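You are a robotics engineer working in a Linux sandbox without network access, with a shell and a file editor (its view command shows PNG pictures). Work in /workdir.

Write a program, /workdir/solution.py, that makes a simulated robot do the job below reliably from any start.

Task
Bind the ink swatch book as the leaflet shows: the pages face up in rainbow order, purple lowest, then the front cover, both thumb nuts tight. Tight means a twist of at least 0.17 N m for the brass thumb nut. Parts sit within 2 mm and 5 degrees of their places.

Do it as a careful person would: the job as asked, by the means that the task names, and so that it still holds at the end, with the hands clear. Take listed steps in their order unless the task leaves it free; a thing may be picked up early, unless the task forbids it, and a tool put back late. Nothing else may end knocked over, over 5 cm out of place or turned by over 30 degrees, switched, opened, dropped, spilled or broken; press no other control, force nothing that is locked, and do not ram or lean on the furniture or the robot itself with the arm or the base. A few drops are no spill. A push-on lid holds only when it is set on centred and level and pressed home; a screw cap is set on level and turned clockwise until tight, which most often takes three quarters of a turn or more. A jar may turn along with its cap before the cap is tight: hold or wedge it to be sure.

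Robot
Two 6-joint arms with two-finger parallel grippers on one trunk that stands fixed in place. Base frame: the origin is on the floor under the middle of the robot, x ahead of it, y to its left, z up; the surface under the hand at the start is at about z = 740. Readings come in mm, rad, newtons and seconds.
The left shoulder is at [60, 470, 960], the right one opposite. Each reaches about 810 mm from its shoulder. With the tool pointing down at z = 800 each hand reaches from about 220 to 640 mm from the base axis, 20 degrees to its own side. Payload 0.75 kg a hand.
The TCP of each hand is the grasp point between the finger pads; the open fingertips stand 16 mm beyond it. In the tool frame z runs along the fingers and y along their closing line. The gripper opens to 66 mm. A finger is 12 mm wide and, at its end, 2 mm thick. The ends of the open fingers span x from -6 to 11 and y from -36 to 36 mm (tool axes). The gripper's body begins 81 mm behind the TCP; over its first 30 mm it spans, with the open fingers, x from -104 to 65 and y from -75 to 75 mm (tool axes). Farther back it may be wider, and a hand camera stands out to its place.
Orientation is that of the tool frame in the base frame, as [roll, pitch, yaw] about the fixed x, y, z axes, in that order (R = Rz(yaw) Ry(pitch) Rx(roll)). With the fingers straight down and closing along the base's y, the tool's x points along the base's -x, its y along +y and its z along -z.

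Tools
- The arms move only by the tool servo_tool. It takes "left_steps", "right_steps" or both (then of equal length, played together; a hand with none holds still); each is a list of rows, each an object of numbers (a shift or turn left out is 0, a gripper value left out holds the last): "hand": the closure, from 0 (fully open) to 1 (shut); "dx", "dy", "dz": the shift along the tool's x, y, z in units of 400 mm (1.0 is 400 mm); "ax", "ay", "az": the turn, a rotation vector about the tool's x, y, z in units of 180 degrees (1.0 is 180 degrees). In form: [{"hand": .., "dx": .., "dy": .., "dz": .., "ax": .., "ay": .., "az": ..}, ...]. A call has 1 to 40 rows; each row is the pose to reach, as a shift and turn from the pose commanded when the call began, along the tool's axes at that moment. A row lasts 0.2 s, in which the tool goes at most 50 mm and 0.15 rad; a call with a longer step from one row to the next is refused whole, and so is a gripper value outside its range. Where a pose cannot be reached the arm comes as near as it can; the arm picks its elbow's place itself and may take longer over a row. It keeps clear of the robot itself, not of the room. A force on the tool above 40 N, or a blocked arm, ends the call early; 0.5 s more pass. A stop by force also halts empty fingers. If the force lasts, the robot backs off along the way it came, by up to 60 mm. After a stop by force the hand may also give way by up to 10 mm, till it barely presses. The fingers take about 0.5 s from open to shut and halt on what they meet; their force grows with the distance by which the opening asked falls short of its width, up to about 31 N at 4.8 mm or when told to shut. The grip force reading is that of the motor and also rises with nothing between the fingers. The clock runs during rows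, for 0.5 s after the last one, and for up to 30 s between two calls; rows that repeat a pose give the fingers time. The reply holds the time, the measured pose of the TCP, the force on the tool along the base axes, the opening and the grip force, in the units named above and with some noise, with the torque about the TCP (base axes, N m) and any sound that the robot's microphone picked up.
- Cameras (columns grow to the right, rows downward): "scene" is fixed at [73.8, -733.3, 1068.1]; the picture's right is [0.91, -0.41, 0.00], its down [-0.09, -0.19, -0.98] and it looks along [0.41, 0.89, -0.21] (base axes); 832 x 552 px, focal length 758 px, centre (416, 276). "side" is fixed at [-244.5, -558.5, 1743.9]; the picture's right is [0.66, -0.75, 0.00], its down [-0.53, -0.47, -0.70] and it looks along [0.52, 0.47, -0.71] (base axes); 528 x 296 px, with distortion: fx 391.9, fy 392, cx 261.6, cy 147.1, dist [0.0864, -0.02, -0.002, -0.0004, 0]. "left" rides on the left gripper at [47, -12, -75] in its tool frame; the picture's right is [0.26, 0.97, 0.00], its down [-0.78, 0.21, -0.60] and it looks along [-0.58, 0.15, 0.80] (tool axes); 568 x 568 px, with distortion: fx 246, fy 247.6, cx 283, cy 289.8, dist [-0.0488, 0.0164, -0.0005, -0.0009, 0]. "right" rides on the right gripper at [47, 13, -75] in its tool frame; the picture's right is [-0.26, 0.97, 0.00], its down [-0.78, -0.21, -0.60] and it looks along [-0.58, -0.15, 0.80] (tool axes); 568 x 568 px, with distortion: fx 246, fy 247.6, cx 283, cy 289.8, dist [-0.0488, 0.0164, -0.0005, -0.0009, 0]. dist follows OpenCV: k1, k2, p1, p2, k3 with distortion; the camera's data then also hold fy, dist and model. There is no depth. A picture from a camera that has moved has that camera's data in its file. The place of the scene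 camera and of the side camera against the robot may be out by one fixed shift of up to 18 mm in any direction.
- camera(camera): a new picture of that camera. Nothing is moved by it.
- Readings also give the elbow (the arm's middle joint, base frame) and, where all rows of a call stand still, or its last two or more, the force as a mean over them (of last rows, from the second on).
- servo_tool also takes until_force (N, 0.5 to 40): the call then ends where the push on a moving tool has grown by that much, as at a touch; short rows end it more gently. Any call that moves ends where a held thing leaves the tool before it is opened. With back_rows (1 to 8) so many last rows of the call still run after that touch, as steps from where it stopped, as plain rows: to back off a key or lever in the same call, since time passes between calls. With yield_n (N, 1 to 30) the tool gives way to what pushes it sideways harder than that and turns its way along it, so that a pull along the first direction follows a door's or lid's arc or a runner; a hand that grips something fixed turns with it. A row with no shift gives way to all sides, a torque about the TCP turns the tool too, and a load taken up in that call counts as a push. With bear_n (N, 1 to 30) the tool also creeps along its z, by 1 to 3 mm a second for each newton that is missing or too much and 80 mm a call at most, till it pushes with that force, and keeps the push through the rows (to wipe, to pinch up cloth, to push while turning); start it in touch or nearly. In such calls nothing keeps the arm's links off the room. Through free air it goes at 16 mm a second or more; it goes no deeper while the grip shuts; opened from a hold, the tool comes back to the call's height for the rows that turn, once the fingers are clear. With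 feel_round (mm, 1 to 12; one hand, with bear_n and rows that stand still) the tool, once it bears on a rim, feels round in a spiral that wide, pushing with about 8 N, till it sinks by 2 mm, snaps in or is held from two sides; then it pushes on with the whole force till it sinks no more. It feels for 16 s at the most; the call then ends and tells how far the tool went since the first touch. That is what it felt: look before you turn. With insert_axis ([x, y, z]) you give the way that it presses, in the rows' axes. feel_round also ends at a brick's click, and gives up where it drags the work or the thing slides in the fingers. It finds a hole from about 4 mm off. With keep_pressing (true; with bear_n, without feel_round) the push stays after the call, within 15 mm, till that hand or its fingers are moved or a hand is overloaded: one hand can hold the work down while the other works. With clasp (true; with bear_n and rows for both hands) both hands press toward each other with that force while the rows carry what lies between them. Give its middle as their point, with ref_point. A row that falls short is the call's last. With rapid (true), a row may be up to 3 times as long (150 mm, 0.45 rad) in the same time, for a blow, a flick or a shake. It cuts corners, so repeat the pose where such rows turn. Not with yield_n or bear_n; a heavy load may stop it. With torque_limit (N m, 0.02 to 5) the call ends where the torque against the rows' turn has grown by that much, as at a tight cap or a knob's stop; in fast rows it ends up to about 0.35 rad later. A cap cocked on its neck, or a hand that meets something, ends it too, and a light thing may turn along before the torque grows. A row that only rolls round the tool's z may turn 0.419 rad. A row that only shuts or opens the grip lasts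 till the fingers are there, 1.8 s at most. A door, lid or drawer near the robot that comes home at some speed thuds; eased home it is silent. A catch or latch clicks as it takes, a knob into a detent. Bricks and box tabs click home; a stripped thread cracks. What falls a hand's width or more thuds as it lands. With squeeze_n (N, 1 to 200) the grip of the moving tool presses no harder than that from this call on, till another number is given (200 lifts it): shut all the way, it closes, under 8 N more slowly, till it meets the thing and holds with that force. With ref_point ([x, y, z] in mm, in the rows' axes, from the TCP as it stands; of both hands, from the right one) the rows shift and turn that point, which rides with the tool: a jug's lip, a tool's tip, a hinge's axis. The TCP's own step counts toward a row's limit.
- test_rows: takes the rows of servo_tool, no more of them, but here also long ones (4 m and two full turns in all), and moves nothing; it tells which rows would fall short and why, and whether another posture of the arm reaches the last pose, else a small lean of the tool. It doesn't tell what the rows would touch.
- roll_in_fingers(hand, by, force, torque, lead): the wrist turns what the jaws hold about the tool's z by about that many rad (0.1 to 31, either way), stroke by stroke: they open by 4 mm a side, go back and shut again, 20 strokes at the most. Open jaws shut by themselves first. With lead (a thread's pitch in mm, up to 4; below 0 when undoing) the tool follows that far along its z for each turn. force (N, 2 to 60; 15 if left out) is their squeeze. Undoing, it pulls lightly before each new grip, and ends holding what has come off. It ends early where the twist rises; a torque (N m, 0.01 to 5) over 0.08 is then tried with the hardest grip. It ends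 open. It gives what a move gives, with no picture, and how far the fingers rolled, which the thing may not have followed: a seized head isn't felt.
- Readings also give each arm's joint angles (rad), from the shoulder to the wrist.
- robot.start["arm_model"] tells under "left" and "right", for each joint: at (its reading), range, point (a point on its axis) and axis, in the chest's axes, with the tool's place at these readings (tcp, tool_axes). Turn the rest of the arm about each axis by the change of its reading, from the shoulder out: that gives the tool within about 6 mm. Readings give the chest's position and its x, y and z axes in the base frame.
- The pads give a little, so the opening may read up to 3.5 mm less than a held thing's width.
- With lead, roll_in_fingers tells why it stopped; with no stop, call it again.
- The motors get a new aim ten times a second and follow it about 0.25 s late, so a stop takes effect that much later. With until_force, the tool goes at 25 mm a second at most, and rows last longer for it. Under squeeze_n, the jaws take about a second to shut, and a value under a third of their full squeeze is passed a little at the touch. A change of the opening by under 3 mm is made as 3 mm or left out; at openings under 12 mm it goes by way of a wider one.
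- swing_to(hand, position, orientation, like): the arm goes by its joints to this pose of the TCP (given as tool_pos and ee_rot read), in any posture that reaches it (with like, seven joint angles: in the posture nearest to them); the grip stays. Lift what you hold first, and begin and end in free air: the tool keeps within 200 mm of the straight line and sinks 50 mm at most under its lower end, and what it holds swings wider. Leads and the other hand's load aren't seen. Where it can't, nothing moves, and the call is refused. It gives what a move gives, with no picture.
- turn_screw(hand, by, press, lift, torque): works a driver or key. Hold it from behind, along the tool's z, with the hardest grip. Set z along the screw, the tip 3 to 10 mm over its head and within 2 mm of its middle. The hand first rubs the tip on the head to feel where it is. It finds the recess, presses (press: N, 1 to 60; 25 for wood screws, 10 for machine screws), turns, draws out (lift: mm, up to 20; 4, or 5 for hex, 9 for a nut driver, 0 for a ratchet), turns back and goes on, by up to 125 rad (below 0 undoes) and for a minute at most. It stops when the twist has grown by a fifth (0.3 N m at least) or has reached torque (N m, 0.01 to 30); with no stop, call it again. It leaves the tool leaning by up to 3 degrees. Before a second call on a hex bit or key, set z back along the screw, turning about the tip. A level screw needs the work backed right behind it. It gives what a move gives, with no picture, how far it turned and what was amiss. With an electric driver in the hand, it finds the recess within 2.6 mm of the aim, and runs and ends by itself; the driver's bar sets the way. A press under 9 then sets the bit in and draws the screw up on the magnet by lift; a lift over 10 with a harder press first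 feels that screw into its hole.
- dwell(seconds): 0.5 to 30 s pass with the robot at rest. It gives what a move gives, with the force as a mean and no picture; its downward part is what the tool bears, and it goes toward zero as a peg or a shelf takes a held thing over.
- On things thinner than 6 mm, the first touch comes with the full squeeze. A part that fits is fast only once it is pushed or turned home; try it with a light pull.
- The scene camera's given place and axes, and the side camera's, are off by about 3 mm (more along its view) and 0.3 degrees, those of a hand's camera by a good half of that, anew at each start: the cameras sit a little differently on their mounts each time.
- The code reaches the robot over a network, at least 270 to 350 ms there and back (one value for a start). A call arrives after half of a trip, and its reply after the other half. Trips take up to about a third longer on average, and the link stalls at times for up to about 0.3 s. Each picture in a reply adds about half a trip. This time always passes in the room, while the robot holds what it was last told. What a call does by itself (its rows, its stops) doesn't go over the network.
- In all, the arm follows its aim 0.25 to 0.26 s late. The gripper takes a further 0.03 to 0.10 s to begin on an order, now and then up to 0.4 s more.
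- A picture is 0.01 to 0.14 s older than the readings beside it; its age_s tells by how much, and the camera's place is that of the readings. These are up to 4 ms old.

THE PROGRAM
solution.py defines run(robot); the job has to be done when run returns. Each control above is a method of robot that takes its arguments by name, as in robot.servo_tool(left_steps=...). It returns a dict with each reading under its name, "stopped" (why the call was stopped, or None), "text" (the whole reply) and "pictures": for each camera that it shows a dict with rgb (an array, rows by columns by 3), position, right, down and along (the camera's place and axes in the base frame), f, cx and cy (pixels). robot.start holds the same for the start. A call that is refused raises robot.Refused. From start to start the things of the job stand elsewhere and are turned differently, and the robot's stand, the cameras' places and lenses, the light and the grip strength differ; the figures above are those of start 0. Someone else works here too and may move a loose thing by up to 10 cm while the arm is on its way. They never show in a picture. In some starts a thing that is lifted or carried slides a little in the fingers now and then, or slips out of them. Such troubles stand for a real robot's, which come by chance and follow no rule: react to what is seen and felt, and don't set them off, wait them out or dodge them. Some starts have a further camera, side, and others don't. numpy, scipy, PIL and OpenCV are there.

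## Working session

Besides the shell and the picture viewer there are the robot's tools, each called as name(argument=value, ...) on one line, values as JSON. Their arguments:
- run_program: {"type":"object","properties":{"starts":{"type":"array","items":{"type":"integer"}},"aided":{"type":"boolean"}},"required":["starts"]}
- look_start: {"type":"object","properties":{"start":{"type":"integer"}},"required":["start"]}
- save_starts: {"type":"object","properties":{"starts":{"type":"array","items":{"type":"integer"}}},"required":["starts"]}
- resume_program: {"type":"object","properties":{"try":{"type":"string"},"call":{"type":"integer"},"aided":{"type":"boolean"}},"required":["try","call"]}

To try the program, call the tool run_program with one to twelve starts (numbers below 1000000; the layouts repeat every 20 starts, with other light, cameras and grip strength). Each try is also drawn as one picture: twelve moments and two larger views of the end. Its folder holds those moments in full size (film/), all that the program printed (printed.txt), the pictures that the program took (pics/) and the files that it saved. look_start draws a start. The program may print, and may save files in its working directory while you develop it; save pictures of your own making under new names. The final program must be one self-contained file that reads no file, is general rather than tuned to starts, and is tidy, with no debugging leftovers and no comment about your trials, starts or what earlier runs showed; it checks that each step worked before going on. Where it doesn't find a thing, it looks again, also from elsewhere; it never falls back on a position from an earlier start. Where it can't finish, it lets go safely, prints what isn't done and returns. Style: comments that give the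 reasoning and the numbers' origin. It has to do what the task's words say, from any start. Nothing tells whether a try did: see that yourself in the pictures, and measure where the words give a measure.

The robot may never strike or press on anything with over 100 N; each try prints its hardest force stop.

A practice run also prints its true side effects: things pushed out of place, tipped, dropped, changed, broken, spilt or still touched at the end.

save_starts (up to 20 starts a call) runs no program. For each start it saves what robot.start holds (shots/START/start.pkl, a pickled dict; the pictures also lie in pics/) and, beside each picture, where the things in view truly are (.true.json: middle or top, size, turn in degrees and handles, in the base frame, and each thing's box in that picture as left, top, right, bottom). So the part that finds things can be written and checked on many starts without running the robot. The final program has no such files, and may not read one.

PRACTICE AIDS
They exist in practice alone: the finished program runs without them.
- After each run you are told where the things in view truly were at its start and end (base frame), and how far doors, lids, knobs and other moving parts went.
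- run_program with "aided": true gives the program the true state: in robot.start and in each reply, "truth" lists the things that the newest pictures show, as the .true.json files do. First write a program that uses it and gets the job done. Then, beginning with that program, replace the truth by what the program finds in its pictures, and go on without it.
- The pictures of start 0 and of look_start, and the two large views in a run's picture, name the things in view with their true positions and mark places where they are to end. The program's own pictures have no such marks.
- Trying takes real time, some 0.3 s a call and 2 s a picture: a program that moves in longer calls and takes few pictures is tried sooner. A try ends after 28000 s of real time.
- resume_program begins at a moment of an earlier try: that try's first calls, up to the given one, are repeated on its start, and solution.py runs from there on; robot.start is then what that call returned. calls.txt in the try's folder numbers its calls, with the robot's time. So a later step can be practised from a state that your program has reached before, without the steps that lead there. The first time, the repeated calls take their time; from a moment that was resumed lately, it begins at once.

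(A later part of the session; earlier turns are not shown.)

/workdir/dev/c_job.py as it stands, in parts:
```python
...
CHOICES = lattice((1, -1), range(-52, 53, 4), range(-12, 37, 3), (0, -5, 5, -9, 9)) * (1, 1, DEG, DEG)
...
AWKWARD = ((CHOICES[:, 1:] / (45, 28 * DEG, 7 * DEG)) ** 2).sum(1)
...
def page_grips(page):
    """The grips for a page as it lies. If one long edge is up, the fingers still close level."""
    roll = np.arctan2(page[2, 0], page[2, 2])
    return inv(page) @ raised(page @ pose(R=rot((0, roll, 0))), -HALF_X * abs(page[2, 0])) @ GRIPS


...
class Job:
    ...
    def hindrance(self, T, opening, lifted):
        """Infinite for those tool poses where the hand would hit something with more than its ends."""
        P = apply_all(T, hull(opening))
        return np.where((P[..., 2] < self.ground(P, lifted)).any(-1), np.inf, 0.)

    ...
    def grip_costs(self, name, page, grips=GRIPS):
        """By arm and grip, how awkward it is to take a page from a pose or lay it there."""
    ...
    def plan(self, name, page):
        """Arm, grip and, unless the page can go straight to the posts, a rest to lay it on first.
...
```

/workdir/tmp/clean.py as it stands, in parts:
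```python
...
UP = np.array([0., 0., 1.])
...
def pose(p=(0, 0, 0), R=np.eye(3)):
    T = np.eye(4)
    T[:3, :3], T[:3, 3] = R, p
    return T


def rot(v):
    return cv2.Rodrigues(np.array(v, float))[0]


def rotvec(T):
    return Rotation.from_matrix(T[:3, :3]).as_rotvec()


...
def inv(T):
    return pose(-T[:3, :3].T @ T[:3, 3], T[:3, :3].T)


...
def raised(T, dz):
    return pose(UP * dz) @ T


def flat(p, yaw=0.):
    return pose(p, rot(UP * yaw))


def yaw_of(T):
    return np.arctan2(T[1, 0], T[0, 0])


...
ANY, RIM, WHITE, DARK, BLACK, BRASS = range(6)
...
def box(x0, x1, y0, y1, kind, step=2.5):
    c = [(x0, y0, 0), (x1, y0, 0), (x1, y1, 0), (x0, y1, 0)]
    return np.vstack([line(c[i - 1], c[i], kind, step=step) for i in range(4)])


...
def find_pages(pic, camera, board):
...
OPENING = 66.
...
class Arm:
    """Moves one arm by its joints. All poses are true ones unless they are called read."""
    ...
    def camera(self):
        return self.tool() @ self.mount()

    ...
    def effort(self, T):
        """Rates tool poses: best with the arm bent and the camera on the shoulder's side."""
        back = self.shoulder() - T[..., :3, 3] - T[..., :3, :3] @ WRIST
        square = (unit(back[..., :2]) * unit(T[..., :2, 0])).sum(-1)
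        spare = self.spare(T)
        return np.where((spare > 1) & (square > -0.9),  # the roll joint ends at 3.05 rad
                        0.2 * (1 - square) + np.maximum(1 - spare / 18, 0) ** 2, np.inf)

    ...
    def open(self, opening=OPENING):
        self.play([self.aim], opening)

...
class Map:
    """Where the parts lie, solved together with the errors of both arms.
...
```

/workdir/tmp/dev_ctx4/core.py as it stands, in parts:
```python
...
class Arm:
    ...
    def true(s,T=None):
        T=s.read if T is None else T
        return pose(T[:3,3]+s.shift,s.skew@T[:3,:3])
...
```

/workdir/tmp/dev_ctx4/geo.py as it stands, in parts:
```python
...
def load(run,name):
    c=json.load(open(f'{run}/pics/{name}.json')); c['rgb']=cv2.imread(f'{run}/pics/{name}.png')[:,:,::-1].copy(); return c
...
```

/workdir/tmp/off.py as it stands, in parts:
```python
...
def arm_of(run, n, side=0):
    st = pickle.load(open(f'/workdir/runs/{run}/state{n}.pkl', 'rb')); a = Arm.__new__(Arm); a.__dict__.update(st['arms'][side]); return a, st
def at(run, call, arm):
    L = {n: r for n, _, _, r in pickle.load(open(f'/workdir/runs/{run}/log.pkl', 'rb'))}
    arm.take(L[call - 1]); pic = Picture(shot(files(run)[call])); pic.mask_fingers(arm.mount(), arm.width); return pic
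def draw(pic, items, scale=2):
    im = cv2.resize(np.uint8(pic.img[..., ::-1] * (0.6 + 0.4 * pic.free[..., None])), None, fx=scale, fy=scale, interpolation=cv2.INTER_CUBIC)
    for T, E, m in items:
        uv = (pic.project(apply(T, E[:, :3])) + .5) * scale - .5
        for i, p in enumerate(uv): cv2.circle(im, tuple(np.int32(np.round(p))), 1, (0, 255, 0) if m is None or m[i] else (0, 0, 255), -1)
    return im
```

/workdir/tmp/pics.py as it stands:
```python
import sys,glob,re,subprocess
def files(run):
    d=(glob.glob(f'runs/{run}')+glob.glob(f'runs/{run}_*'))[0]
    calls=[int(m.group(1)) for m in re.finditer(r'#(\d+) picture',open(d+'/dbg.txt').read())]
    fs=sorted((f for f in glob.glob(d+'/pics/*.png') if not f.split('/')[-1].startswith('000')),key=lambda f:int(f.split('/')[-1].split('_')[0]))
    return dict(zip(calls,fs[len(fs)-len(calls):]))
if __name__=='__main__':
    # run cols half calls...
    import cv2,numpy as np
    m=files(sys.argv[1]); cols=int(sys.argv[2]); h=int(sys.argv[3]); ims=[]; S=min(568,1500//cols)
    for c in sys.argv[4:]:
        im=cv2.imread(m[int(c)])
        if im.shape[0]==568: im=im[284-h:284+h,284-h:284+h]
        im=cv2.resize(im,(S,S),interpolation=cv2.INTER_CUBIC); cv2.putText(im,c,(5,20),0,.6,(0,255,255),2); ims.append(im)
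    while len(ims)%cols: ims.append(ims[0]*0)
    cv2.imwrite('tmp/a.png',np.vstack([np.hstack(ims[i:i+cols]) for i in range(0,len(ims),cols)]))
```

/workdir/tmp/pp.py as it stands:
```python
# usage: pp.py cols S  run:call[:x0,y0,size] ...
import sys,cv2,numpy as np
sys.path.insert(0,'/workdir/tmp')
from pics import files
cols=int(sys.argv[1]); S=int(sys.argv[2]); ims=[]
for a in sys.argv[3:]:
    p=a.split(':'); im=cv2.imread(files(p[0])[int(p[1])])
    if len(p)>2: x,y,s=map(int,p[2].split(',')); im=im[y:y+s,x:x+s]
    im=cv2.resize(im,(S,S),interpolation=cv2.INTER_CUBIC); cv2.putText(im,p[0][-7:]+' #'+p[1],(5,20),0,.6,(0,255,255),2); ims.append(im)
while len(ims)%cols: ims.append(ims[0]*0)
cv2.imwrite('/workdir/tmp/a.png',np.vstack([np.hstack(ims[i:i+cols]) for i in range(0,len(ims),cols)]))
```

```bash
cd /workdir && tail -75 runs/019_start119/dbg.txt | cut -c1-230
```

```text
[ 351.7] BIND green [ 407.71 -167.62  794.14] yaw -0.4 tilt [  0.32 -16.1 ] book [471.59  33.82 768.07] yaw 0.0 tilt [0. 0.]
[ 351.7]   plan right [-1. 12.  0.  0.] relay [ 383.83 -154.81  765.11] yaw 1.4 tilt [0. 0.]
[ 365.8]   approach right [ 407.78 -152.36  821.1 ] x 1 miss [-0.36 -0.58  2.44  0.21 -0.27 -0.31] lag [-1.47  8.33 10.82  5.8  -6.8  -6.02] #166 F [0.6, 1.1, 1.3] M [-0.02, 0.09, -0.02] w 66.0 g 0.1
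[ 367.2]    #168 picture right
[ 367.2]     saw green(0.97,[-0. -0. -0.]) blue(0.95,[-0.6  0.3  0.7]) | marks 15
[ 367.2] CHECKPOINT 168
[ 367.2] BIND green [ 384.01 -155.64  764.81] yaw 0.1 tilt [0. 0.] book [471.82  33.91 767.01] yaw 0.0 tilt [0. 0.]
[ 367.2]   plan right [ -1. -32.  18.   0.] relay False
[ 375.4]    #171 picture right
[ 375.4]     saw cover(0.99,[-0.6  0.4  0.3]) blue(0.91,[-0.6  0.3  1. ]) book(0.64,[ 0.1 -0.2  0.9]) | marks 15
[ 380.4]    #174 picture right
[ 380.4]     saw cover(0.99,[-0.4  0.2  0.5]) blue(0.94,[ 0.   0.  -0.1]) book(0.89,[ 0.6 -0.2 -0.1]) | marks 15
[ 387.7]   approach right [ 384.52 -189.15  799.83] x 1 miss [ 0.49 -1.28  1.32 -0.03 -0.41  0.08] lag [-0.78 11.48  8.18  7.83 -4.42 -5.29] #176 F [1.3, 0.6, 1.6] M [-0.04, 0.04, 0.04] w 66.0 g 0.1
[ 389.1]    #178 picture right
[ 389.1]     saw green(0.98,[ 0.2 -0.1  0. ]) blue(0.86,[-1.2 -2.7  2.2]) | marks 15
[ 395.9]   approach right [ 385.09 -188.99  783.12] x 2 miss [-0.49  0.62  0.92 -0.07  0.01 -0.02] lag [-1.22 12.78 -0.53 15.2  -5.82 -9.51] #180 F [-1.1, -0.5, 1.3] M [-0.04, 0.09, 0.04] w 66.0 g 0.0
[ 397.4]   lower 5.9 went [ 0.05 -0.13 -7.84 -0.12  0.16 -0.07] #181 F [-2.4, -2.1, 1.5] M [-0.02, 0.07, 0.05] w 66.0 g 0.1
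[ 399.9]   shut went [ 1.61  0.58  0.61  0.28 -0.28 -0.03] #182 F [-2.5, -0.4, 1.5] M [0.08, -0.04, 0.03] w 47.7 g 10.0
[ 403.3]    #185 picture right
[ 403.3]     saw blue(0.84,[-1.9 -5.2  3.7]) | marks 15
[ 403.3]   held [ 388.68 -154.78  813.78] yaw 0.3 tilt [ 0.17 -0.14] slip [-0.1  -1.37  1.13 -0.09  0.43  0.44]
[ 403.3] DROP green 6 10
[ 411.6] RECOVER <run_path>.Trouble: dropped on purpose
[ 415.9]   open went [ 0.19  0.3   1.   -0.   -0.11  0.08] #189 F [2.1, 0.9, 1.4] M [-0.06, 0.04, -0.01] w 66.0 g 0.1
[ 415.9]    #190 picture scene
[ 415.9] TRUTH {'name': 'green swatch page', 'centre': [449.0, -30.0, 773.0], 'yaw': -81.0, 'tilt': 19, 'foot_top_z': [750.0, 796.0]}
[ 415.9] BIND green False book [472.52  34.23 767.25] yaw 0.1 tilt [0. 0.]
[ 425.3]    #194 picture left
[ 425.3]     saw orange(0.99,[0.  0.4 0.7]) cover(0.90,[-0.   0.1  0.8]) | marks 15
[ 433.7]    #198 picture right
[ 433.7]     saw green(0.82,[ 4.8  4.8 -8.5]) cover(1.00,[-1.5 -0.6  1.9]) | marks 17
[ 433.7]   plan left [ 1. 52. 21.  0.] relay [560.09 224.73 765.3 ] yaw 0.1 tilt [0. 0.]
[ 446.6]   approach left [456.17  23.57 812.9 ] x 1 miss [ 1.35 -0.86  2.76 -0.33 -0.47  0.09] lag [-1.38  8.29  7.82 -8.4  -5.41  2.02] #201 F [0.7, -2.1, 0.4] M [0.05, 0.08, -0.01] w 66.0 g 0.0
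[ 447.9]    #203 picture left
[ 447.9]     saw orange(0.99,[-0.6  0.3  1.1]) | marks 17
[ 447.9] BIND green False book [472.46  34.22 767.31] yaw 0.1 tilt [0. 0.]
[ 458.5]    #207 picture right
[ 458.5]     saw green(0.91,[-0.3 -2.   2.3]) cover(0.99,[-0.2  0.   0.2]) orange(1.00,[-0.2  0.1  0.6]) | marks 18
[ 458.5]   plan left [ 1. 40. 27.  0.] relay [560.09 224.76 765.29] yaw 0.1 tilt [0. 0.]
[ 472.4]   approach left [449.99   6.72 825.03] x 1 miss [-0.63 -0.87  2.05  0.02 -0.12  0.03] lag [-2.46  9.22  9.08 -7.39 -6.94  0.38] #210 F [1.3, -1.8, 1.0] M [0.04, 0.07, -0.03] w 66.0 g 0.0
[ 473.7]    #212 picture left
[ 473.7]     saw orange(1.00,[-0.9  1.   1.5]) green(0.99,[-0.3 -1.3  1.1]) | marks 18
[ 478.3]   approach left [449.69   6.13 822.91] x 1 miss [ 0.13 -0.75 -1.04  0.29  0.15 -0.15] lag [ -2.77   5.55  15.41  -6.94 -11.25   0.5 ] #213 F [0.1, 0.5, 1.0] M [0.08, 0.11, 0.03] w 66.0 g 0.1
[ 479.7]   lower 4.0 went [-0.43  0.52 -4.52  0.06  0.    0.06] #214 F [-1.0, 1.3, 1.2] M [0.02, 0.04, 0.06] w 66.0 g 0.0
[ 484.8]   shut went [ 0.27  1.53 -5.21  0.12  0.01  0.06] #215 F [1.8, -2.5, 0.5] M [0.08, 0.03, 0.01] w 0.0 g 25.9
[ 484.8] RECOVER <run_path>.Trouble: the grip on the green part reads 0.0 mm
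[ 486.2]   open went [ 0.09  0.82 -0.64  0.13 -0.09  0.03] #216 F [-0.7, 0.4, 0.7] M [-0.04, -0.02, 0.02] w 66.0 g 0.0
[ 486.2] BIND green False book [472.47  34.26 767.3 ] yaw 0.1 tilt [0. 0.]
[ 496.1]    #220 picture right
[ 496.1]     saw cover(1.00,[ 0.1  0.4 -0. ]) green(0.91,[-0.5 -2.3  2.6]) orange(0.99,[ 0.7 -0.1 -0.4]) | marks 19
[ 496.1]   plan left [ 1. 40. 27.  0.] relay [560.11 224.78 765.31] yaw 0.1 tilt [0. 0.]
[ 510.1]   approach left [449.99   7.13 824.3 ] x 1 miss [ 0.38  0.74  0.74 -0.26 -0.02  0.33] lag [-2.17  7.82 11.57 -7.69 -8.51 -0.29] #223 F [0.3, -1.4, 1.4] M [0.03, 0.04, 0.01] w 66.0 g 0.0
[ 511.4]    #225 picture left
[ 511.4]     saw orange(1.00,[-0.7  0.6  1.2]) cover(0.83,[-1.1 -0.   1.1]) green(0.99,[-0.4 -1.8  1.3]) | marks 20
[ 516.1]   approach left [449.8    6.02 822.64] x 1 miss [ 0.83 -0.18 -0.43 -0.14 -0.14 -0.09] lag [-1.9   7.61 11.43 -7.78 -7.17  0.58] #226 F [1.3, -1.2, 1.2] M [0.05, 0.05, -0.01] w 66.0 g 0.1
[ 517.6]   lower 4.6 went [-0.32  0.63 -5.52  0.12  0.01  0.06] #227 F [-1.4, 0.6, 1.1] M [0.01, 0.05, 0.05] w 66.0 g 0.0
[ 522.6]   shut went [-0.34  1.6  -3.88  0.62  0.1  -0.07] #228 F [-1.2, 0.1, 0.1] M [0.02, 0.04, 0.02] w 0.6 g 0.1
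[ 522.6] RECOVER <run_path>.Trouble: the grip on the green part reads 0.6 mm
[ 524.1]   open went [-0.1  -0.31  0.02 -0.02  0.12  0.09] #229 F [-1.6, 1.5, 0.5] M [0.01, -0.03, 0.01] w 66.0 g 0.1
[ 524.1] BIND green False book [472.46  34.31 767.27] yaw 0.1 tilt [0. 0.]
[ 534.0]    #233 picture right
[ 534.0]     saw green(0.90,[-0.5 -2.3  2.4]) cover(0.99,[-0.1  3.1  0.3]) orange(0.99,[ 0.3 -0.5 -0.2]) | marks 21
[ 534.0]   plan left [ 1. 40. 27.  0.] relay [560.05 224.82 765.3 ] yaw 0.1 tilt [0. 0.]
[ 547.8]   approach left [449.95   6.87 824.42] x 1 miss [-0.07  1.04 -1.47  0.33  0.2  -0.07] lag [ -1.59   5.68  13.37  -7.29 -10.05   1.08] #236 F [-0.4, -0.1, 1.0] M [0.05, 0.08, 0.01] w 66.0 g 0.1
[ 549.2]    #238 picture left
[ 549.2]     saw orange(1.00,[-0.8  1.3  1.2]) green(0.98,[-0.2 -1.5  1.1]) | marks 21
[ 561.0]   approach left [449.85   6.16 822.7 ] x 3 miss [ 0.13 -0.69  1.3  -0.18 -0.26  0.14] lag [ -1.94   3.51  17.41  -6.29 -10.6   -1.04] #241 F [-0.2, -0.9, 1.4] M [0.06, 0.05, -0.01] w 66.0 g 0.0
[ 562.7]   lower 6.3 went [-0.09  0.74 -7.42  0.12  0.01  0.07] #242 F [-0.1, -1.5, 1.2] M [0.01, 0.09, 0.03] w 66.0 g 0.1
[ 567.8]   shut went [-0.33  1.44 -3.48  0.48  0.48 -0.08] #243 F [-4.4, 4.9, 0.2] M [-0.03, -0.09, 0.02] w 0.6 g 0.1
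[ 567.8] RECOVER <run_path>.Trouble: the grip on the green part reads 0.6 mm
[ 569.2]   open went [ 0.12  0.42 -1.03  0.02 -0.11  0.04] #244 F [1.2, -1.8, 0.5] M [0.02, 0.03, -0.01] w 66.0 g 0.1
[ 569.2] left [-1.6  -0.14 -0.06  4.34  0.22 -1.4 ] [-0.02  1.06 -1.26] [ 0.15 -0.39 -0.01 -0.15 -0.14  0.01]
[ 569.2] right [-0.23  0.05 -0.43  0.6  -0.02 -1.55] [ 0.02 -1.06  1.06] [-0.15 -0.09  0.   -0.09  0.1  -0.01]
[ 569.2] rests {'cover': [564.4, 31.5, 765.4], 'red': [472.5, 224.2, 765.2], 'blue': [560.0, 224.8, 765.3], 'purple': [473.7, -142.8, 765.0], 'green': [385.1, -154.9, 765.0], 'orange': [560.8, -155.2, 765.5]}
[ 569.2] real 458.3260889053345 calls 244
```

```bash
cd /workdir && python3 tmp/pp.py 3 520 019_start101:346 019_start119:207 019_start119:212
```

```text
(no output)
```

View /workdir/tmp/a.png

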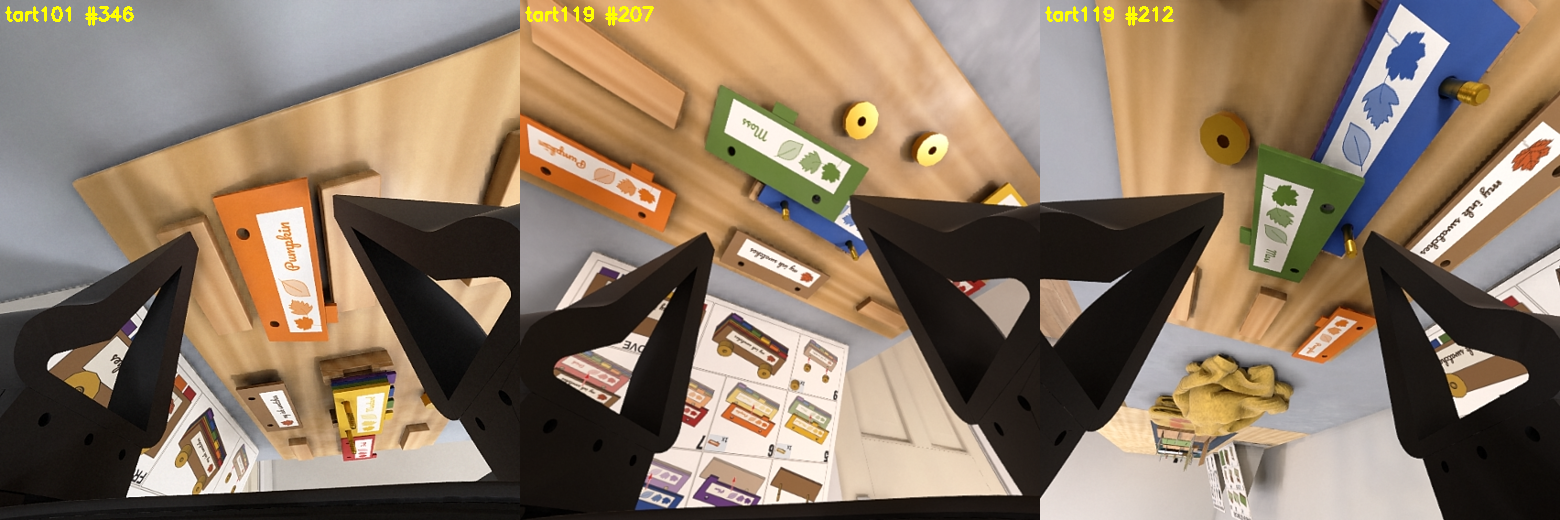

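```bash
cd /workdir && python3 - <<'E'
import json,glob
f=sorted(glob.glob('shots/1/pics/*.true.json'))[0]
d=json.load(open(f))
for t in (d if isinstance(d,list) else d.get('things',d)):
    print({k:v for k,v in t.items() if k!='box'})
E
cat > tmp/t22.py <<'E'
from off import *
a,st=arm_of('019_start101',342,1)
pic=at('019_start101',346,a)
m=st['map']; items=[]
for n,i in st['job']['rests'].items():
    M=flat(m['marks'][i][:3],m['marks'][i][3])
    for hx,hy in ((10,30),(12,55)):
        items.append((inv(a.camera())@raised(M,-3),box(-hx,hx,-hy,hy,ANY),None))
cv2.imwrite('/workdir/tmp/a.png',draw(pic,items,2))
E
cd tmp && python3 t22.py
```

```text
{'name': 'purple swatch page', 'centre': [416.0, -55.0, 761.0], 'size': [126.0, 56.0, 3.0], 'yaw': -90.0, 'tilt': 0, 'foot_top_z': [760.0, 763.0]}
{'name': 'blue swatch page', 'centre': [504.0, 325.0, 761.0], 'size': [126.0, 56.0, 3.0], 'yaw': -90.0, 'tilt': 0, 'foot_top_z': [760.0, 763.0]}
{'name': 'green swatch page', 'centre': [328.0, -55.0, 761.0], 'size': [126.0, 56.0, 3.0], 'yaw': -90.0, 'tilt': 0, 'foot_top_z': [760.0, 763.0]}
{'name': 'yellow swatch page', 'centre': [328.0, 325.0, 761.0], 'size': [126.0, 56.0, 3.0], 'yaw': -90.0, 'tilt': 0, 'foot_top_z': [760.0, 763.0]}
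{'name': 'orange swatch page', 'centre': [504.0, -55.0, 761.0], 'size': [126.0, 56.0, 3.0], 'yaw': -90.0, 'tilt': 0, 'foot_top_z': [760.0, 763.0]}
{'name': 'red swatch page', 'centre': [416.0, 325.0, 761.0], 'size': [126.0, 56.0, 3.0], 'yaw': -90.0, 'tilt': 0, 'foot_top_z': [760.0, 763.0]}
{'name': 'front cover', 'centre': [512.0, 135.0, 761.0], 'size': [126.0, 48.0, 3.0], 'yaw': -90.0, 'tilt': 0, 'foot_top_z': [760.0, 763.0]}
{'name': 'brass thumb nut', 'centre': [332.0, 175.0, 757.0], 'size': [25.0, 25.0, 14.0], 'yaw': -90.0, 'tilt': 0, 'foot_top_z': [750.0, 764.0]}
{'name': 'brass thumb nut', 'centre': [332.0, 95.0, 757.0], 'size': [25.0, 25.0, 14.0], 'yaw': -90.0, 'tilt': 0, 'foot_top_z': [750.0, 764.0]}
{'name': 'back cover with posts', 'centre': [420.0, 135.0, 780.0], 'size': [126.0, 48.0, 37.0], 'yaw': -90.0, 'tilt': 0, 'foot_top_z': [762.0, 799.0]}
{'name': 'leaf-stamped t-shirt', 'centre': [448.0, -306.0, 770.0], 'corners': [[346.0, -308.0, 788.0], [445.0, -404.0, 756.0], [563.0, -333.0, 742.0], [481.0, -207.0, 745.0]], 'top_z': 834.0, 'own_corners': [[467.0, -258.0, 742.0], [462.0, -323.0, 741.0], [465.0, -390.0, 741.0], [409.0, -244.0, 741.0]], 'lies_open': 0.21, 'neck': [437.0, -359.0, 767.0]}
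{'name': 'swatch book board', 'centre': [420.0, 135.0, 753.0], 'size': [540.0, 270.0, 25.0], 'yaw': -90.0, 'tilt': 0, 'foot_top_z': [740.0, 765.0]}
{'name': 'leaflet', 'centre': [676.0, 138.0, 873.0], 'size': [420.0, 193.0, 265.0], 'yaw': -92.0, 'tilt': 0, 'foot_top_z': [740.0, 1005.0]}Traceback (most recent call last):
  File "/workdir/tmp/t22.py", line 3, in <module>
    pic=at('019_start101',346,a)
  File "/workdir/tmp/off.py", line 13, in at
    arm.take(L[call - 1]); pic = Picture(shot(files(run)[call])); pic.mask_fingers(arm.mount(), arm.width); return pic
                                              ~~~~~^^^^^
  File "/workdir/tmp/pics.py", line 3, in files
    d=(glob.glob(f'runs/{run}')+glob.glob(f'runs/{run}_*'))[0]
      ~~~~~~~~~~~~~~~~~~~~~~~~~~~~~~~~~~~~~~~~~~~~~~~~~~~~~^^^
IndexError: list index out of range
```

View /workdir/tmp/a.png

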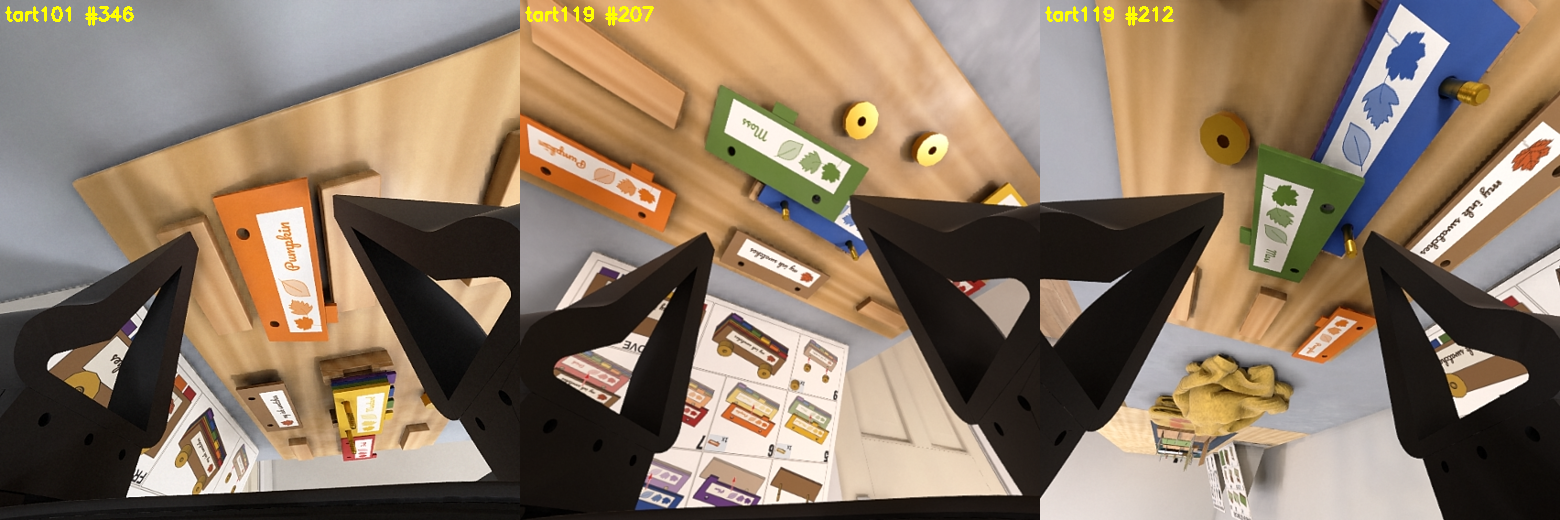

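```bash
cd /workdir && python3 tmp/t22.py
```

```text
(no output)
```

View /workdir/tmp/a.png

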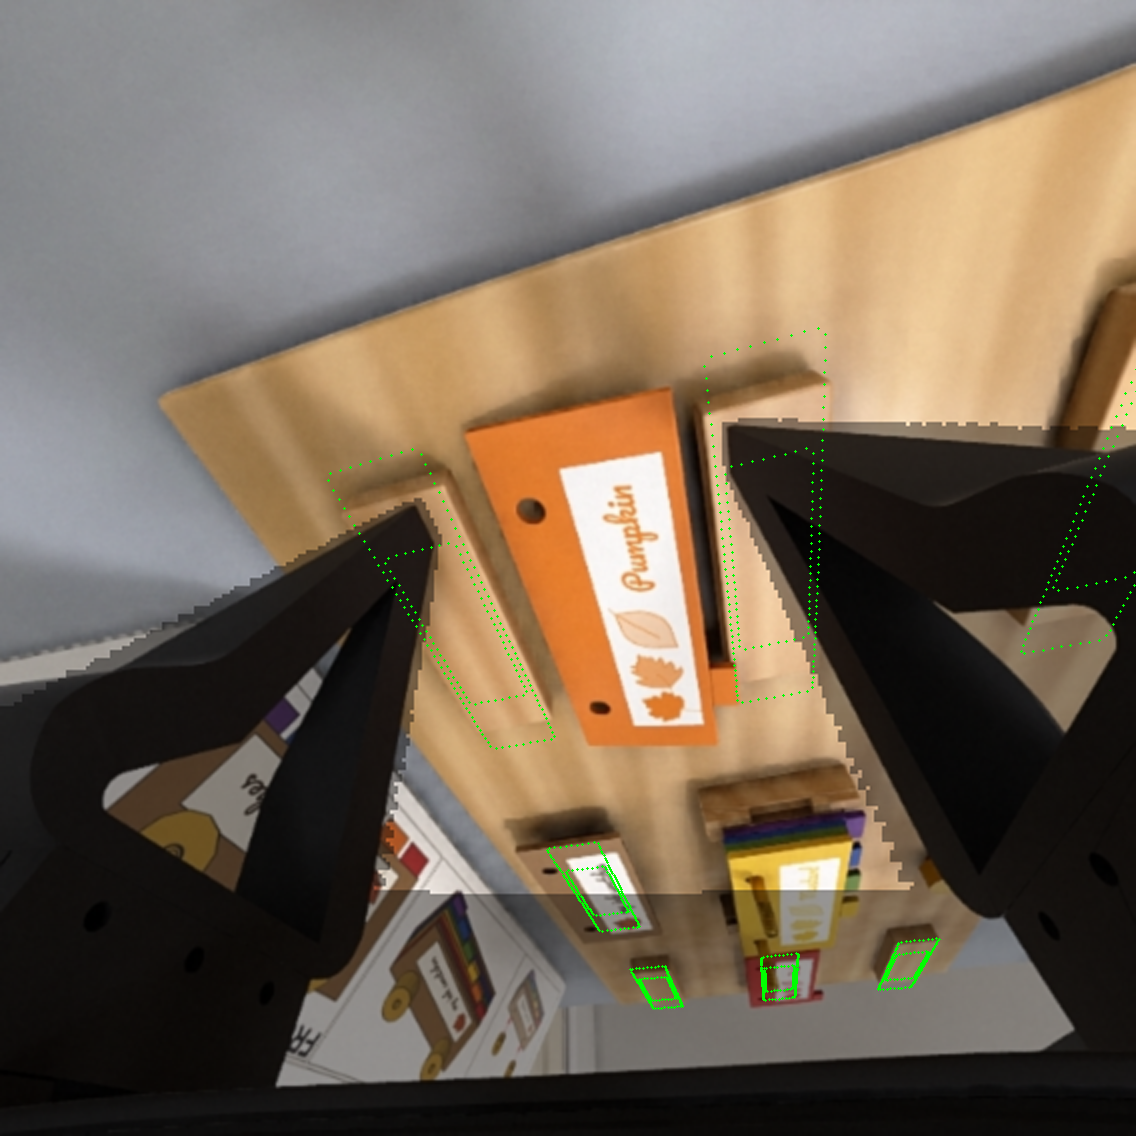

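```bash
cd /workdir && cat >> tmp/off.py <<'E'
from types import SimpleNamespace as NS
def job_of(run, n):
    st = pickle.load(open(f'/workdir/runs/{run}/state{n}.pkl', 'rb')); j = Job.__new__(Job); j.arms = []
    for d in st['arms']:
        a = Arm.__new__(Arm); a.__dict__.update(d); j.arms.append(a)
    j.map = Map.__new__(Map); j.map.__dict__.update(st['map'], arms=j.arms)
    j.map.sightings = [(j.arms[a], q, e) for a, q, e in j.map.sightings]
    j.__dict__.update({k: ({j.arms[a] for a in v} if k in ('out', 'briefed') else v) for k, v in st['job'].items()}, load=None)
    j.__dict__.setdefault('misses', [])
    return j
def six(T): return f'{T[:3,3]} yaw {np.degrees(yaw_of(T)):.1f} tilt {np.degrees(rotvec(T @ pose(R=rot(-UP*yaw_of(T)))))[:2]}'
E
cat > tmp/t23.py <<'E'
from off import *
j=job_of('019_start119',168)
a=j.arms[0]; pic=at('019_start119',212,a)
f=find_pages(pic,a.camera(),j.map.board); page=a.camera()@f['green'].T; print(six(page))
j.map.latest['green']=page
grips=page_grips(page); c=j.grip_costs('green',page,grips)
for k,arm in enumerate(j.arms):
    for side in (1,-1):
        for along in range(-52,53,8):
            m=(CHOICES[:,0]==side)&(CHOICES[:,1]==along)
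            T=page@grips[m]
            g=np.argmin((c[k]+AWKWARD)[m]); print(arm.side,side,along,CHOICES[m][g,2:]*57.3,c[k][m][g],'effort',arm.effort(T).min(),'hind',j.hindrance(T,OPENING,'green').min())
r=j.plan('green',page); print(r[0].side, CHOICES[np.abs(grips-r[1]).sum((1,2)).argmin()], six(r[2]))
E
python3 tmp/t23.py
```

```text
Traceback (most recent call last):
  File "/workdir/tmp/t23.py", line 4, in <module>
    f=find_pages(pic,a.camera(),j.map.board); page=a.camera()@f['green'].T; print(six(page))
                                                              ~^^^^^^^^^
KeyError: 'green'
```

```bash
cd /workdir && sed -i "s/a=j.arms\[0\]; pic=at('019_start119',212,a)/a=j.arms[1]; pic=at('019_start119',207,a)/" tmp/t23.py && python3 tmp/t23.py
```

```text
[455.41 -30.59 776.62] yaw 8.4 tilt [18.98  0.87]
left 1 -52 [-12.   0.] inf effort inf hind 0.0
left 1 -44 [-12.   0.] inf effort inf hind 0.0
left 1 -36 [-12.   0.] inf effort inf hind 0.0
left 1 -28 [-12.   0.] inf effort 0.858888998443568 hind 0.0
left 1 -20 [-12.   0.] inf effort 0.32860676544224926 hind 0.0
left 1 -12 [-12.   0.] inf effort 0.06721663653141571 hind 0.0
left 1 -4 [-12.   0.] inf effort 0.03637141617707631 hind 0.0
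left 1 4 [-12.   0.] inf effort 0.03429634578221565 hind 0.0
left 1 12 [-12.   0.] inf effort 0.03159415788738262 hind inf
left 1 20 [-12.   0.] inf effort 0.03237034848434892 hind inf
left 1 28 [36. -9.] 14.558206184729032 effort 0.029883482263728414 hind 0.0
left 1 36 [30.  0.] 11.77323773925185 effort 0.028157753054391235 hind 0.0
left 1 44 [27.  0.] 0.05742955731408049 effort 0.028809969186505382 hind 0.0
left 1 52 [24.  0.] 0.14990762403306646 effort 0.029625886987453387 hind 0.0
left -1 -52 [-12.   0.] inf effort inf hind 0.0
left -1 -44 [-12.   0.] inf effort inf hind 0.0
left -1 -36 [-12.   0.] inf effort inf hind 0.0
left -1 -28 [-12.   0.] inf effort inf hind 0.0
left -1 -20 [-12.   0.] inf effort inf hind 0.0
left -1 -12 [-12.   0.] inf effort inf hind 0.0
left -1 -4 [-12.   0.] inf effort inf hind 0.0
left -1 4 [-12.   0.] inf effort inf hind 0.0
left -1 12 [-12.   0.] inf effort inf hind 0.0
left -1 20 [-12.   0.] inf effort inf hind inf
left -1 28 [-12.   0.] inf effort inf hind inf
left -1 36 [-12.   0.] inf effort inf hind inf
left -1 44 [-12.   0.] inf effort inf hind 0.0
left -1 52 [-12.   0.] inf effort inf hind 0.0
right 1 -52 [0. 0.] 0.29608892695470407 effort 0.2823243069499018 hind 0.0
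right 1 -44 [0. 0.] 0.2982859664665146 effort 0.2848860152273152 hind 0.0
right 1 -36 [0. 0.] 0.3004370776035651 effort 0.2873944897862251 hind 0.0
right 1 -28 [-12.   0.] inf effort 0.2898498042668139 hind 0.0
right 1 -20 [-12.   0.] inf effort 0.29225212977962717 hind 0.0
right 1 -12 [-12.   0.] inf effort 0.29460172802253537 hind 0.0
right 1 -4 [-12.   0.] inf effort 0.2968989444388453 hind 0.0
right 1 4 [-12.   0.] inf effort 0.2991442014671434 hind 0.0
right 1 12 [-12.   0.] inf effort 0.3013379919270186 hind inf
right 1 20 [-12.   0.] inf effort 0.30346840726604285 hind inf
right 1 28 [-12.   0.] inf effort 0.3055373508788608 hind 0.0
right 1 36 [15. -9.] 11.615428922824549 effort 0.3075589541543183 hind 0.0
right 1 44 [ 6. -9.] 0.33278577505459483 effort 0.30953382213454966 hind 0.0
right 1 52 [0. 0.] 0.3241672329290624 effort 0.31146260108959317 hind 0.0
right -1 -52 [0. 0.] 0.10206791991477036 effort 0.07879999810606984 hind 0.0
right -1 -44 [0. 0.] 0.09990936478150854 effort 0.07695156669872026 hind 0.0
right -1 -36 [0. 0.] 0.09779648435522832 effort 0.07515039990204803 hind 0.0
right -1 -28 [-12.   0.] inf effort 0.0733956058233619 hind 0.0
right -1 -20 [-12.   0.] inf effort 0.0716862714582721 hind 0.0
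right -1 -12 [-12.   0.] inf effort 0.0700214668896062 hind 0.0
right -1 -4 [-12.   0.] inf effort 0.06840024918603352 hind 0.0
right -1 4 [-12.   0.] inf effort 0.06682166600670365 hind 0.0
right -1 12 [33.  0.] 12.431933683532693 effort 0.06528475892001928 hind 0.0
right -1 20 [-12.   0.] inf effort 0.06378856644613864 hind inf
right -1 28 [-12.   0.] inf effort 0.06233212683397345 hind inf
right -1 36 [-12.   0.] inf effort 0.06091448058433424 hind inf
right -1 44 [-6. -9.] 0.06592950879346644 effort 0.06266210645730379 hind 0.0
right -1 52 [3. 0.] 0.07977594502617956 effort 0.06445506666180544 hind 0.0
left [ 1.   40.    0.47  0.  ] [559.82 224.26 764.99] yaw 0.1 tilt [0. 0.]
```

```bash
cd /workdir && tail -60 runs/019_start113/dbg.txt | cut -c1-230; cat runs/019_start113/printed.txt
```

```text
[ 196.3]    #94 picture left
[ 196.3]     saw blue(0.93,[ -9.9 -12.2  12.3]) cover(0.88,[-0.2 -0.2  0.8]) | marks 12
[ 201.1]    #97 picture left
[ 201.1]     saw purple(0.93,[-1.5  0.1  1.7]) cover(0.84,[ 0.3 -0.3 -0. ]) | marks 12
[ 205.4]    #100 picture left
[ 205.4]     saw red(0.88,[-0.   0.7 -1.4]) yellow(0.96,[-0.   0.2 -1.4]) cover(0.87,[-3.5  2.8  3.8]) | marks 12
[ 210.6]    #103 picture left
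[ 210.6]     saw cover(0.94,[ 1.3 -0.7  0.2]) orange(0.99,[-3.5  1.   5.6]) | marks 12
[ 215.2]    #106 picture left
[ 215.2]     saw purple(0.91,[-1.  -0.5  0.6]) orange(0.91,[-0.  0.  0.]) | marks 13
[ 220.0]    #109 picture left
[ 220.0]     saw cover(0.78,[0.3 0.2 1.2]) | marks 13
[ 225.3]    #112 picture left
[ 225.3]     saw red(0.94,[-0.6  0.5  0.3]) blue(0.94,[0.1 0.4 0.1]) | marks 13
[ 232.1]    #116 picture right
[ 232.1]     saw green(0.98,[ 0.1 -0.  -0.4]) orange(0.92,[-0.5 -1.   2.5]) | marks 13
[ 239.3]    #120 picture left
[ 239.3]     saw blue(0.91,[ 0.5  0.1 -0.7]) red(0.93,[ 0.4  0.5 -1.4]) | marks 13
[ 244.5]    #123 picture left
[ 244.5]     saw orange(0.92,[ 0.1 -0.   1.3]) | marks 13
[ 250.6]    #126 picture left
[ 250.6]     saw yellow(0.94,[-0.1 -0.  -0.9]) cover(0.87,[-2.   1.1  1.5]) blue(0.71,[ 2.6 -0.8 -1.9]) | marks 14
[ 257.8]    #130 picture right
[ 257.8]     saw green(0.94,[-0.2  0.4 -0.2]) cover(0.70,[ 1.4  1.1 -1.1]) | marks 15
[ 266.1]    #134 picture left
[ 266.1]     saw yellow(0.87,[-0.2  0.4 -0.8]) red(0.85,[-1.1 -0.5  0.8]) green(0.98,[-0.1 -2.5 -2.1]) | marks 15
[ 270.4]    #137 picture left
[ 270.4]     saw green(0.97,[-1.4  1.   2.1]) orange(0.97,[-7.4  2.3  6.3]) | marks 15
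[ 275.8]    #140 picture left
[ 275.8]     saw red(0.88,[-0.3 -2.7  2.6]) cover(0.86,[-0.5 -0.4  0.6]) | marks 15
[ 280.9]    #143 picture left
[ 280.9]     saw yellow(0.95,[-0.1  0.2 -0.7]) blue(0.90,[-0.3  0.3 -0.2]) | marks 15
[ 285.8]    #146 picture left
[ 285.8]     saw green(0.95,[ 0.4 -0.5 -1.4]) orange(0.88,[ 3.   0.  -3.5]) | marks 16
[ 290.5]    #149 picture left
[ 290.5]     saw cover(0.95,[-0.4 -0.5  1.1]) yellow(0.93,[ 0.1 -1.2 -0.2]) purple(0.91,[-0.7 -0.1  0.2]) | marks 16
[ 294.8]    #152 picture left
[ 294.8]     saw red(0.92,[ 0.3  0.5 -1.1]) cover(0.83,[0.5 0.3 0.9]) | marks 16
[ 300.6]    #155 picture left
[ 300.6]     saw red(0.94,[-0.1  0.1 -0.7]) | marks 16
[ 308.0]    #159 picture right
[ 308.0]     saw  | marks 16
[ 315.2]    #163 picture left
[ 315.2]     saw red(0.92,[ 0.1  0.2 -0.9]) blue(0.92,[-1.5 -1.2  4.2]) yellow(0.93,[ 0.2 -0.1 -0.4]) | marks 16
[ 320.2]    #166 picture left
[ 320.2]     saw orange(0.94,[-0.1  0.  -0.7]) | marks 16
[ 326.0]    #169 picture left
[ 326.0]     saw yellow(0.97,[-0.   0.4 -0.6]) blue(0.75,[ 3.   1.1 -2.3]) | marks 17
[ 333.6]    #173 picture right
[ 333.6]     saw green(0.93,[-0.4 -0.4  0.6]) orange(1.00,[-0.2  0.2  0.2]) | marks 17
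[ 341.3]    #177 picture left
[ 341.3]     saw cover(0.80,[-2.  -0.2  1.2]) blue(0.71,[-4.3 -1.7  2.5]) | marks 17
[ 345.7]    #180 picture left
[ 345.7]     saw orange(0.82,[-2.4  0.3  0.6]) cover(0.83,[-2.  -0.6  0.9]) yellow(0.95,[-2.1 -4.5  2.5]) | marks 17
[ 345.7] RECOVER <run_path>.Trouble: the book is nowhere to be seen
[ 347.6]   open went [ 0.   -0.29  0.09 -0.03 -0.11 -0.06] #181 F [-2.0, 3.1, 0.0] M [-0.06, -0.01, 0.04] w 66.0 g 0.0
[ 347.6] left [-0.49  0.01 -0.03  1.74 -0.05  1.69] [-0.25 -0.36 -0.69] [-0.14 -0.22 -0.02 -0.09  0.01 -0.01]
[ 347.6] right [ 1.21  0.11  0.06 -3.52 -0.21 -2.32] [0.25 0.36 0.6 ] [-0.02 -0.07 -0.02 -0.03  0.06 -0.01]
[ 347.6] rests {'green': [332.4, -56.8, 763.9], 'purple': [421.8, -55.2, 763.8], 'cover': [511.9, 132.6, 764.1], 'yellow': [332.9, 322.5, 763.7], 'orange': [508.5, -57.4, 763.9], 'red': [420.7, 322.3, 763.8], 'blue': [508.4, 322.3
[ 347.6] real 298.37333726882935 calls 181
  trouble dropped on purpose
  trouble the left arm stopped: stopped in row 3 (left hand): the held thing left the tool; the commanded pose is now the measured one
Could not lay the part back: the left arm stopped: stopped in row 5 (left hand): the held thing left the tool; the commanded pose is now the measured one
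  trouble the book is nowhere to be seen
FAILED purple
```

```bash
cd /workdir && tail -22 runs/019_start111/dbg.txt | cut -c1-230; echo; tail -28 runs/019_start104/dbg.txt | cut -c1-230
```

```text
[ 786.5] DROP cover 8 12
[ 794.3] RECOVER <run_path>.Trouble: dropped on purpose
[ 798.5]   open went [-0.1 -0.2  0.1  0.   0.  -0. ] #421 F [1.3, -0.5, -2.5] M [0.0, -0.07, -0.01] w 66.1 g 0.0
[ 798.5]    #422 picture scene
[ 798.5] TRUTH {'name': 'front cover', 'centre': [489.0, 239.0, 759.0], 'yaw': -90.0, 'tilt': 18, 'foot_top_z': [750.0, 768.0]}
[ 798.5] BIND cover False book [421.59 236.08 766.88] yaw 0.4 tilt [0. 0.]
[ 803.4]    #425 picture left
[ 803.4]     saw red(0.94,[-0.   0.1  0.2]) cover(0.95,[ 1.3 -0.2 -2.4]) | marks 25
[ 803.4] RECOVER <run_path>.Trouble: the cover page is out of reach
[ 805.4]   open went [ 0.5  -0.29  0.9  -0.07 -0.09 -0.  ] #426 F [1.2, -0.6, -1.3] M [-0.01, -0.06, -0.01] w 66.1 g 0.2
[ 805.4] CHECKPOINT 426
[ 805.4] BIND cover [489.7  240.68 762.39] yaw 0.4 tilt [  0.64 -17.55] book [421.6  236.08 766.9 ] yaw 0.4 tilt [0. 0.]
[ 805.4] RECOVER <run_path>.Trouble: the cover page is out of reach
[ 806.6]   open went [ 0.2   0.01  0.3  -0.06 -0.09  0.  ] #427 F [0.1, -0.5, -1.5] M [-0.01, -0.05, -0.03] w 66.1 g 0.1
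[ 806.6] CHECKPOINT 427
[ 806.6] BIND cover [489.7  240.68 762.39] yaw 0.4 tilt [  0.64 -17.55] book [421.6  236.08 766.9 ] yaw 0.4 tilt [0. 0.]
[ 806.6] RECOVER <run_path>.Trouble: the cover page is out of reach
[ 807.7]   open went [ 0.1 -0.1  0.6 -0.   0.  -0. ] #428 F [1.1, -0.3, -1.0] M [-0.04, -0.01, -0.02] w 66.1 g 0.0
[ 807.7] left [-0.97 -0.42  0.43  1.8   0.06  0.86] [ 0.28 -0.28 -0.57] [ 0.04 -0.22  0.01 -0.18  0.08 -0.  ]
[ 807.7] right [-0.07 -0.45 -0.03  1.07 -0.88 -0.23] [-0.28  0.28  0.4 ] [ 0.05 -0.02  0.04 -0.01 -0.   -0.  ]
[ 807.7] rests {'cover': [513.5, 236.6, 765.1], 'blue': [508.0, 427.0, 765.0], 'orange': [512.3, 46.8, 764.9], 'red': [420.1, 427.1, 764.7], 'yellow': [332.2, 425.5, 764.3], 'green': [334.8, 45.5, 764.5], 'purple': [417.8, 52.5, 7
[ 807.7] real 673.9477343559265 calls 428

[  47.9]   shut went [ 1.11 -0.41 -0.4  -0.17 -0.12 -0.2 ] #21 F [-0.2, 0.6, 4.5] M [0.16, 0.05, 0.0] w 47.2 g 9.7
[  51.3]    #24 picture left
[  51.3]     saw  | marks 8
[  51.3]   held [471.39  -1.96 804.79] yaw 0.1 tilt [0.76 0.88] slip [ 0.23 -1.95  5.21 -0.45 -0.31  0.25]
[  51.3] DROP purple 9 15
[  60.2] RECOVER <run_path>.Trouble: dropped on purpose
[  64.5]   open went [-0.21 -0.2   0.3  -0.17 -0.12 -0.2 ] #28 F [3.7, -3.1, 0.0] M [0.03, 0.09, -0.02] w 65.8 g 0.1
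[  64.5]    #29 picture scene
[  64.5] TRUTH {'name': 'purple swatch page', 'centre': [479.0, 48.0, 760.0], 'yaw': -90.0, 'tilt': 8, 'foot_top_z': [750.0, 771.0]}
[  64.5] BIND purple False book [470.42 187.26 766.02] yaw -0.6 tilt [0. 0.]
[  69.4]    #32 picture left
[  69.4]     saw  | marks 8
[  78.2]    #36 picture right
[  78.2]     saw cover(0.99,[ 0.1 -0.3  0.5]) orange(1.00,[ 0. -0. -0.]) purple(0.74,[ 0.4 -0.2 -1.4]) | marks 10
[  78.2] RECOVER <run_path>.Trouble: the purple page is out of reach
[  80.3]   open went [-0.   0.3  0.1 -0.   0.   0. ] #37 F [-3.2, -4.3, -0.6] M [0.05, -0.07, 0.01] w 66.1 g 0.0
[  80.3] CHECKPOINT 37
[  80.3] BIND purple [492.8   51.5  748.84] yaw -0.6 tilt [-14.52  -8.24] book [471.59 188.27 766.34] yaw -0.3 tilt [0. 0.]
[  80.3] RECOVER <run_path>.Trouble: the purple page is out of reach
[  81.4]   open went [ 0.2  -0.11  0.31  0.09 -0.07 -0.01] #38 F [-2.7, -2.5, 0.3] M [0.04, -0.03, 0.04] w 66.1 g 0.1
[  81.4] CHECKPOINT 38
[  81.4] BIND purple [492.8   51.5  748.84] yaw -0.6 tilt [-14.52  -8.24] book [471.59 188.27 766.34] yaw -0.3 tilt [0. 0.]
[  81.4] RECOVER <run_path>.Trouble: the purple page is out of reach
[  82.6]   open went [-0.1  0.1 -0.  -0.   0.   0. ] #39 F [-3.5, -2.5, 0.3] M [0.02, -0.03, -0.03] w 66.1 g 0.0
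[  82.6] left [-0.3  -0.43  0.7  -0.3  -0.27 -2.34] [ 0.18 -0.37 -0.32] [-0.03 -0.03  0.03 -0.    0.1   0.01]
[  82.6] right [-0.6  -0.32  0.    1.58 -0.87  3.51] [-0.18  0.37  0.2 ] [ 0.03 -0.01 -0.   -0.   -0.    0.01]
[  82.6] rests {'green': [384.6, -1.8, 764.3], 'cover': [563.2, 187.5, 764.4], 'red': [472.2, 376.6, 764.4], 'purple': [473.3, -2.4, 764.3], 'blue': [560.4, 377.0, 764.3], 'yellow': [385.2, 377.1, 764.3], 'orange': [562.5, -2.3, 7
[  82.6] real 60.78547430038452 calls 39
```

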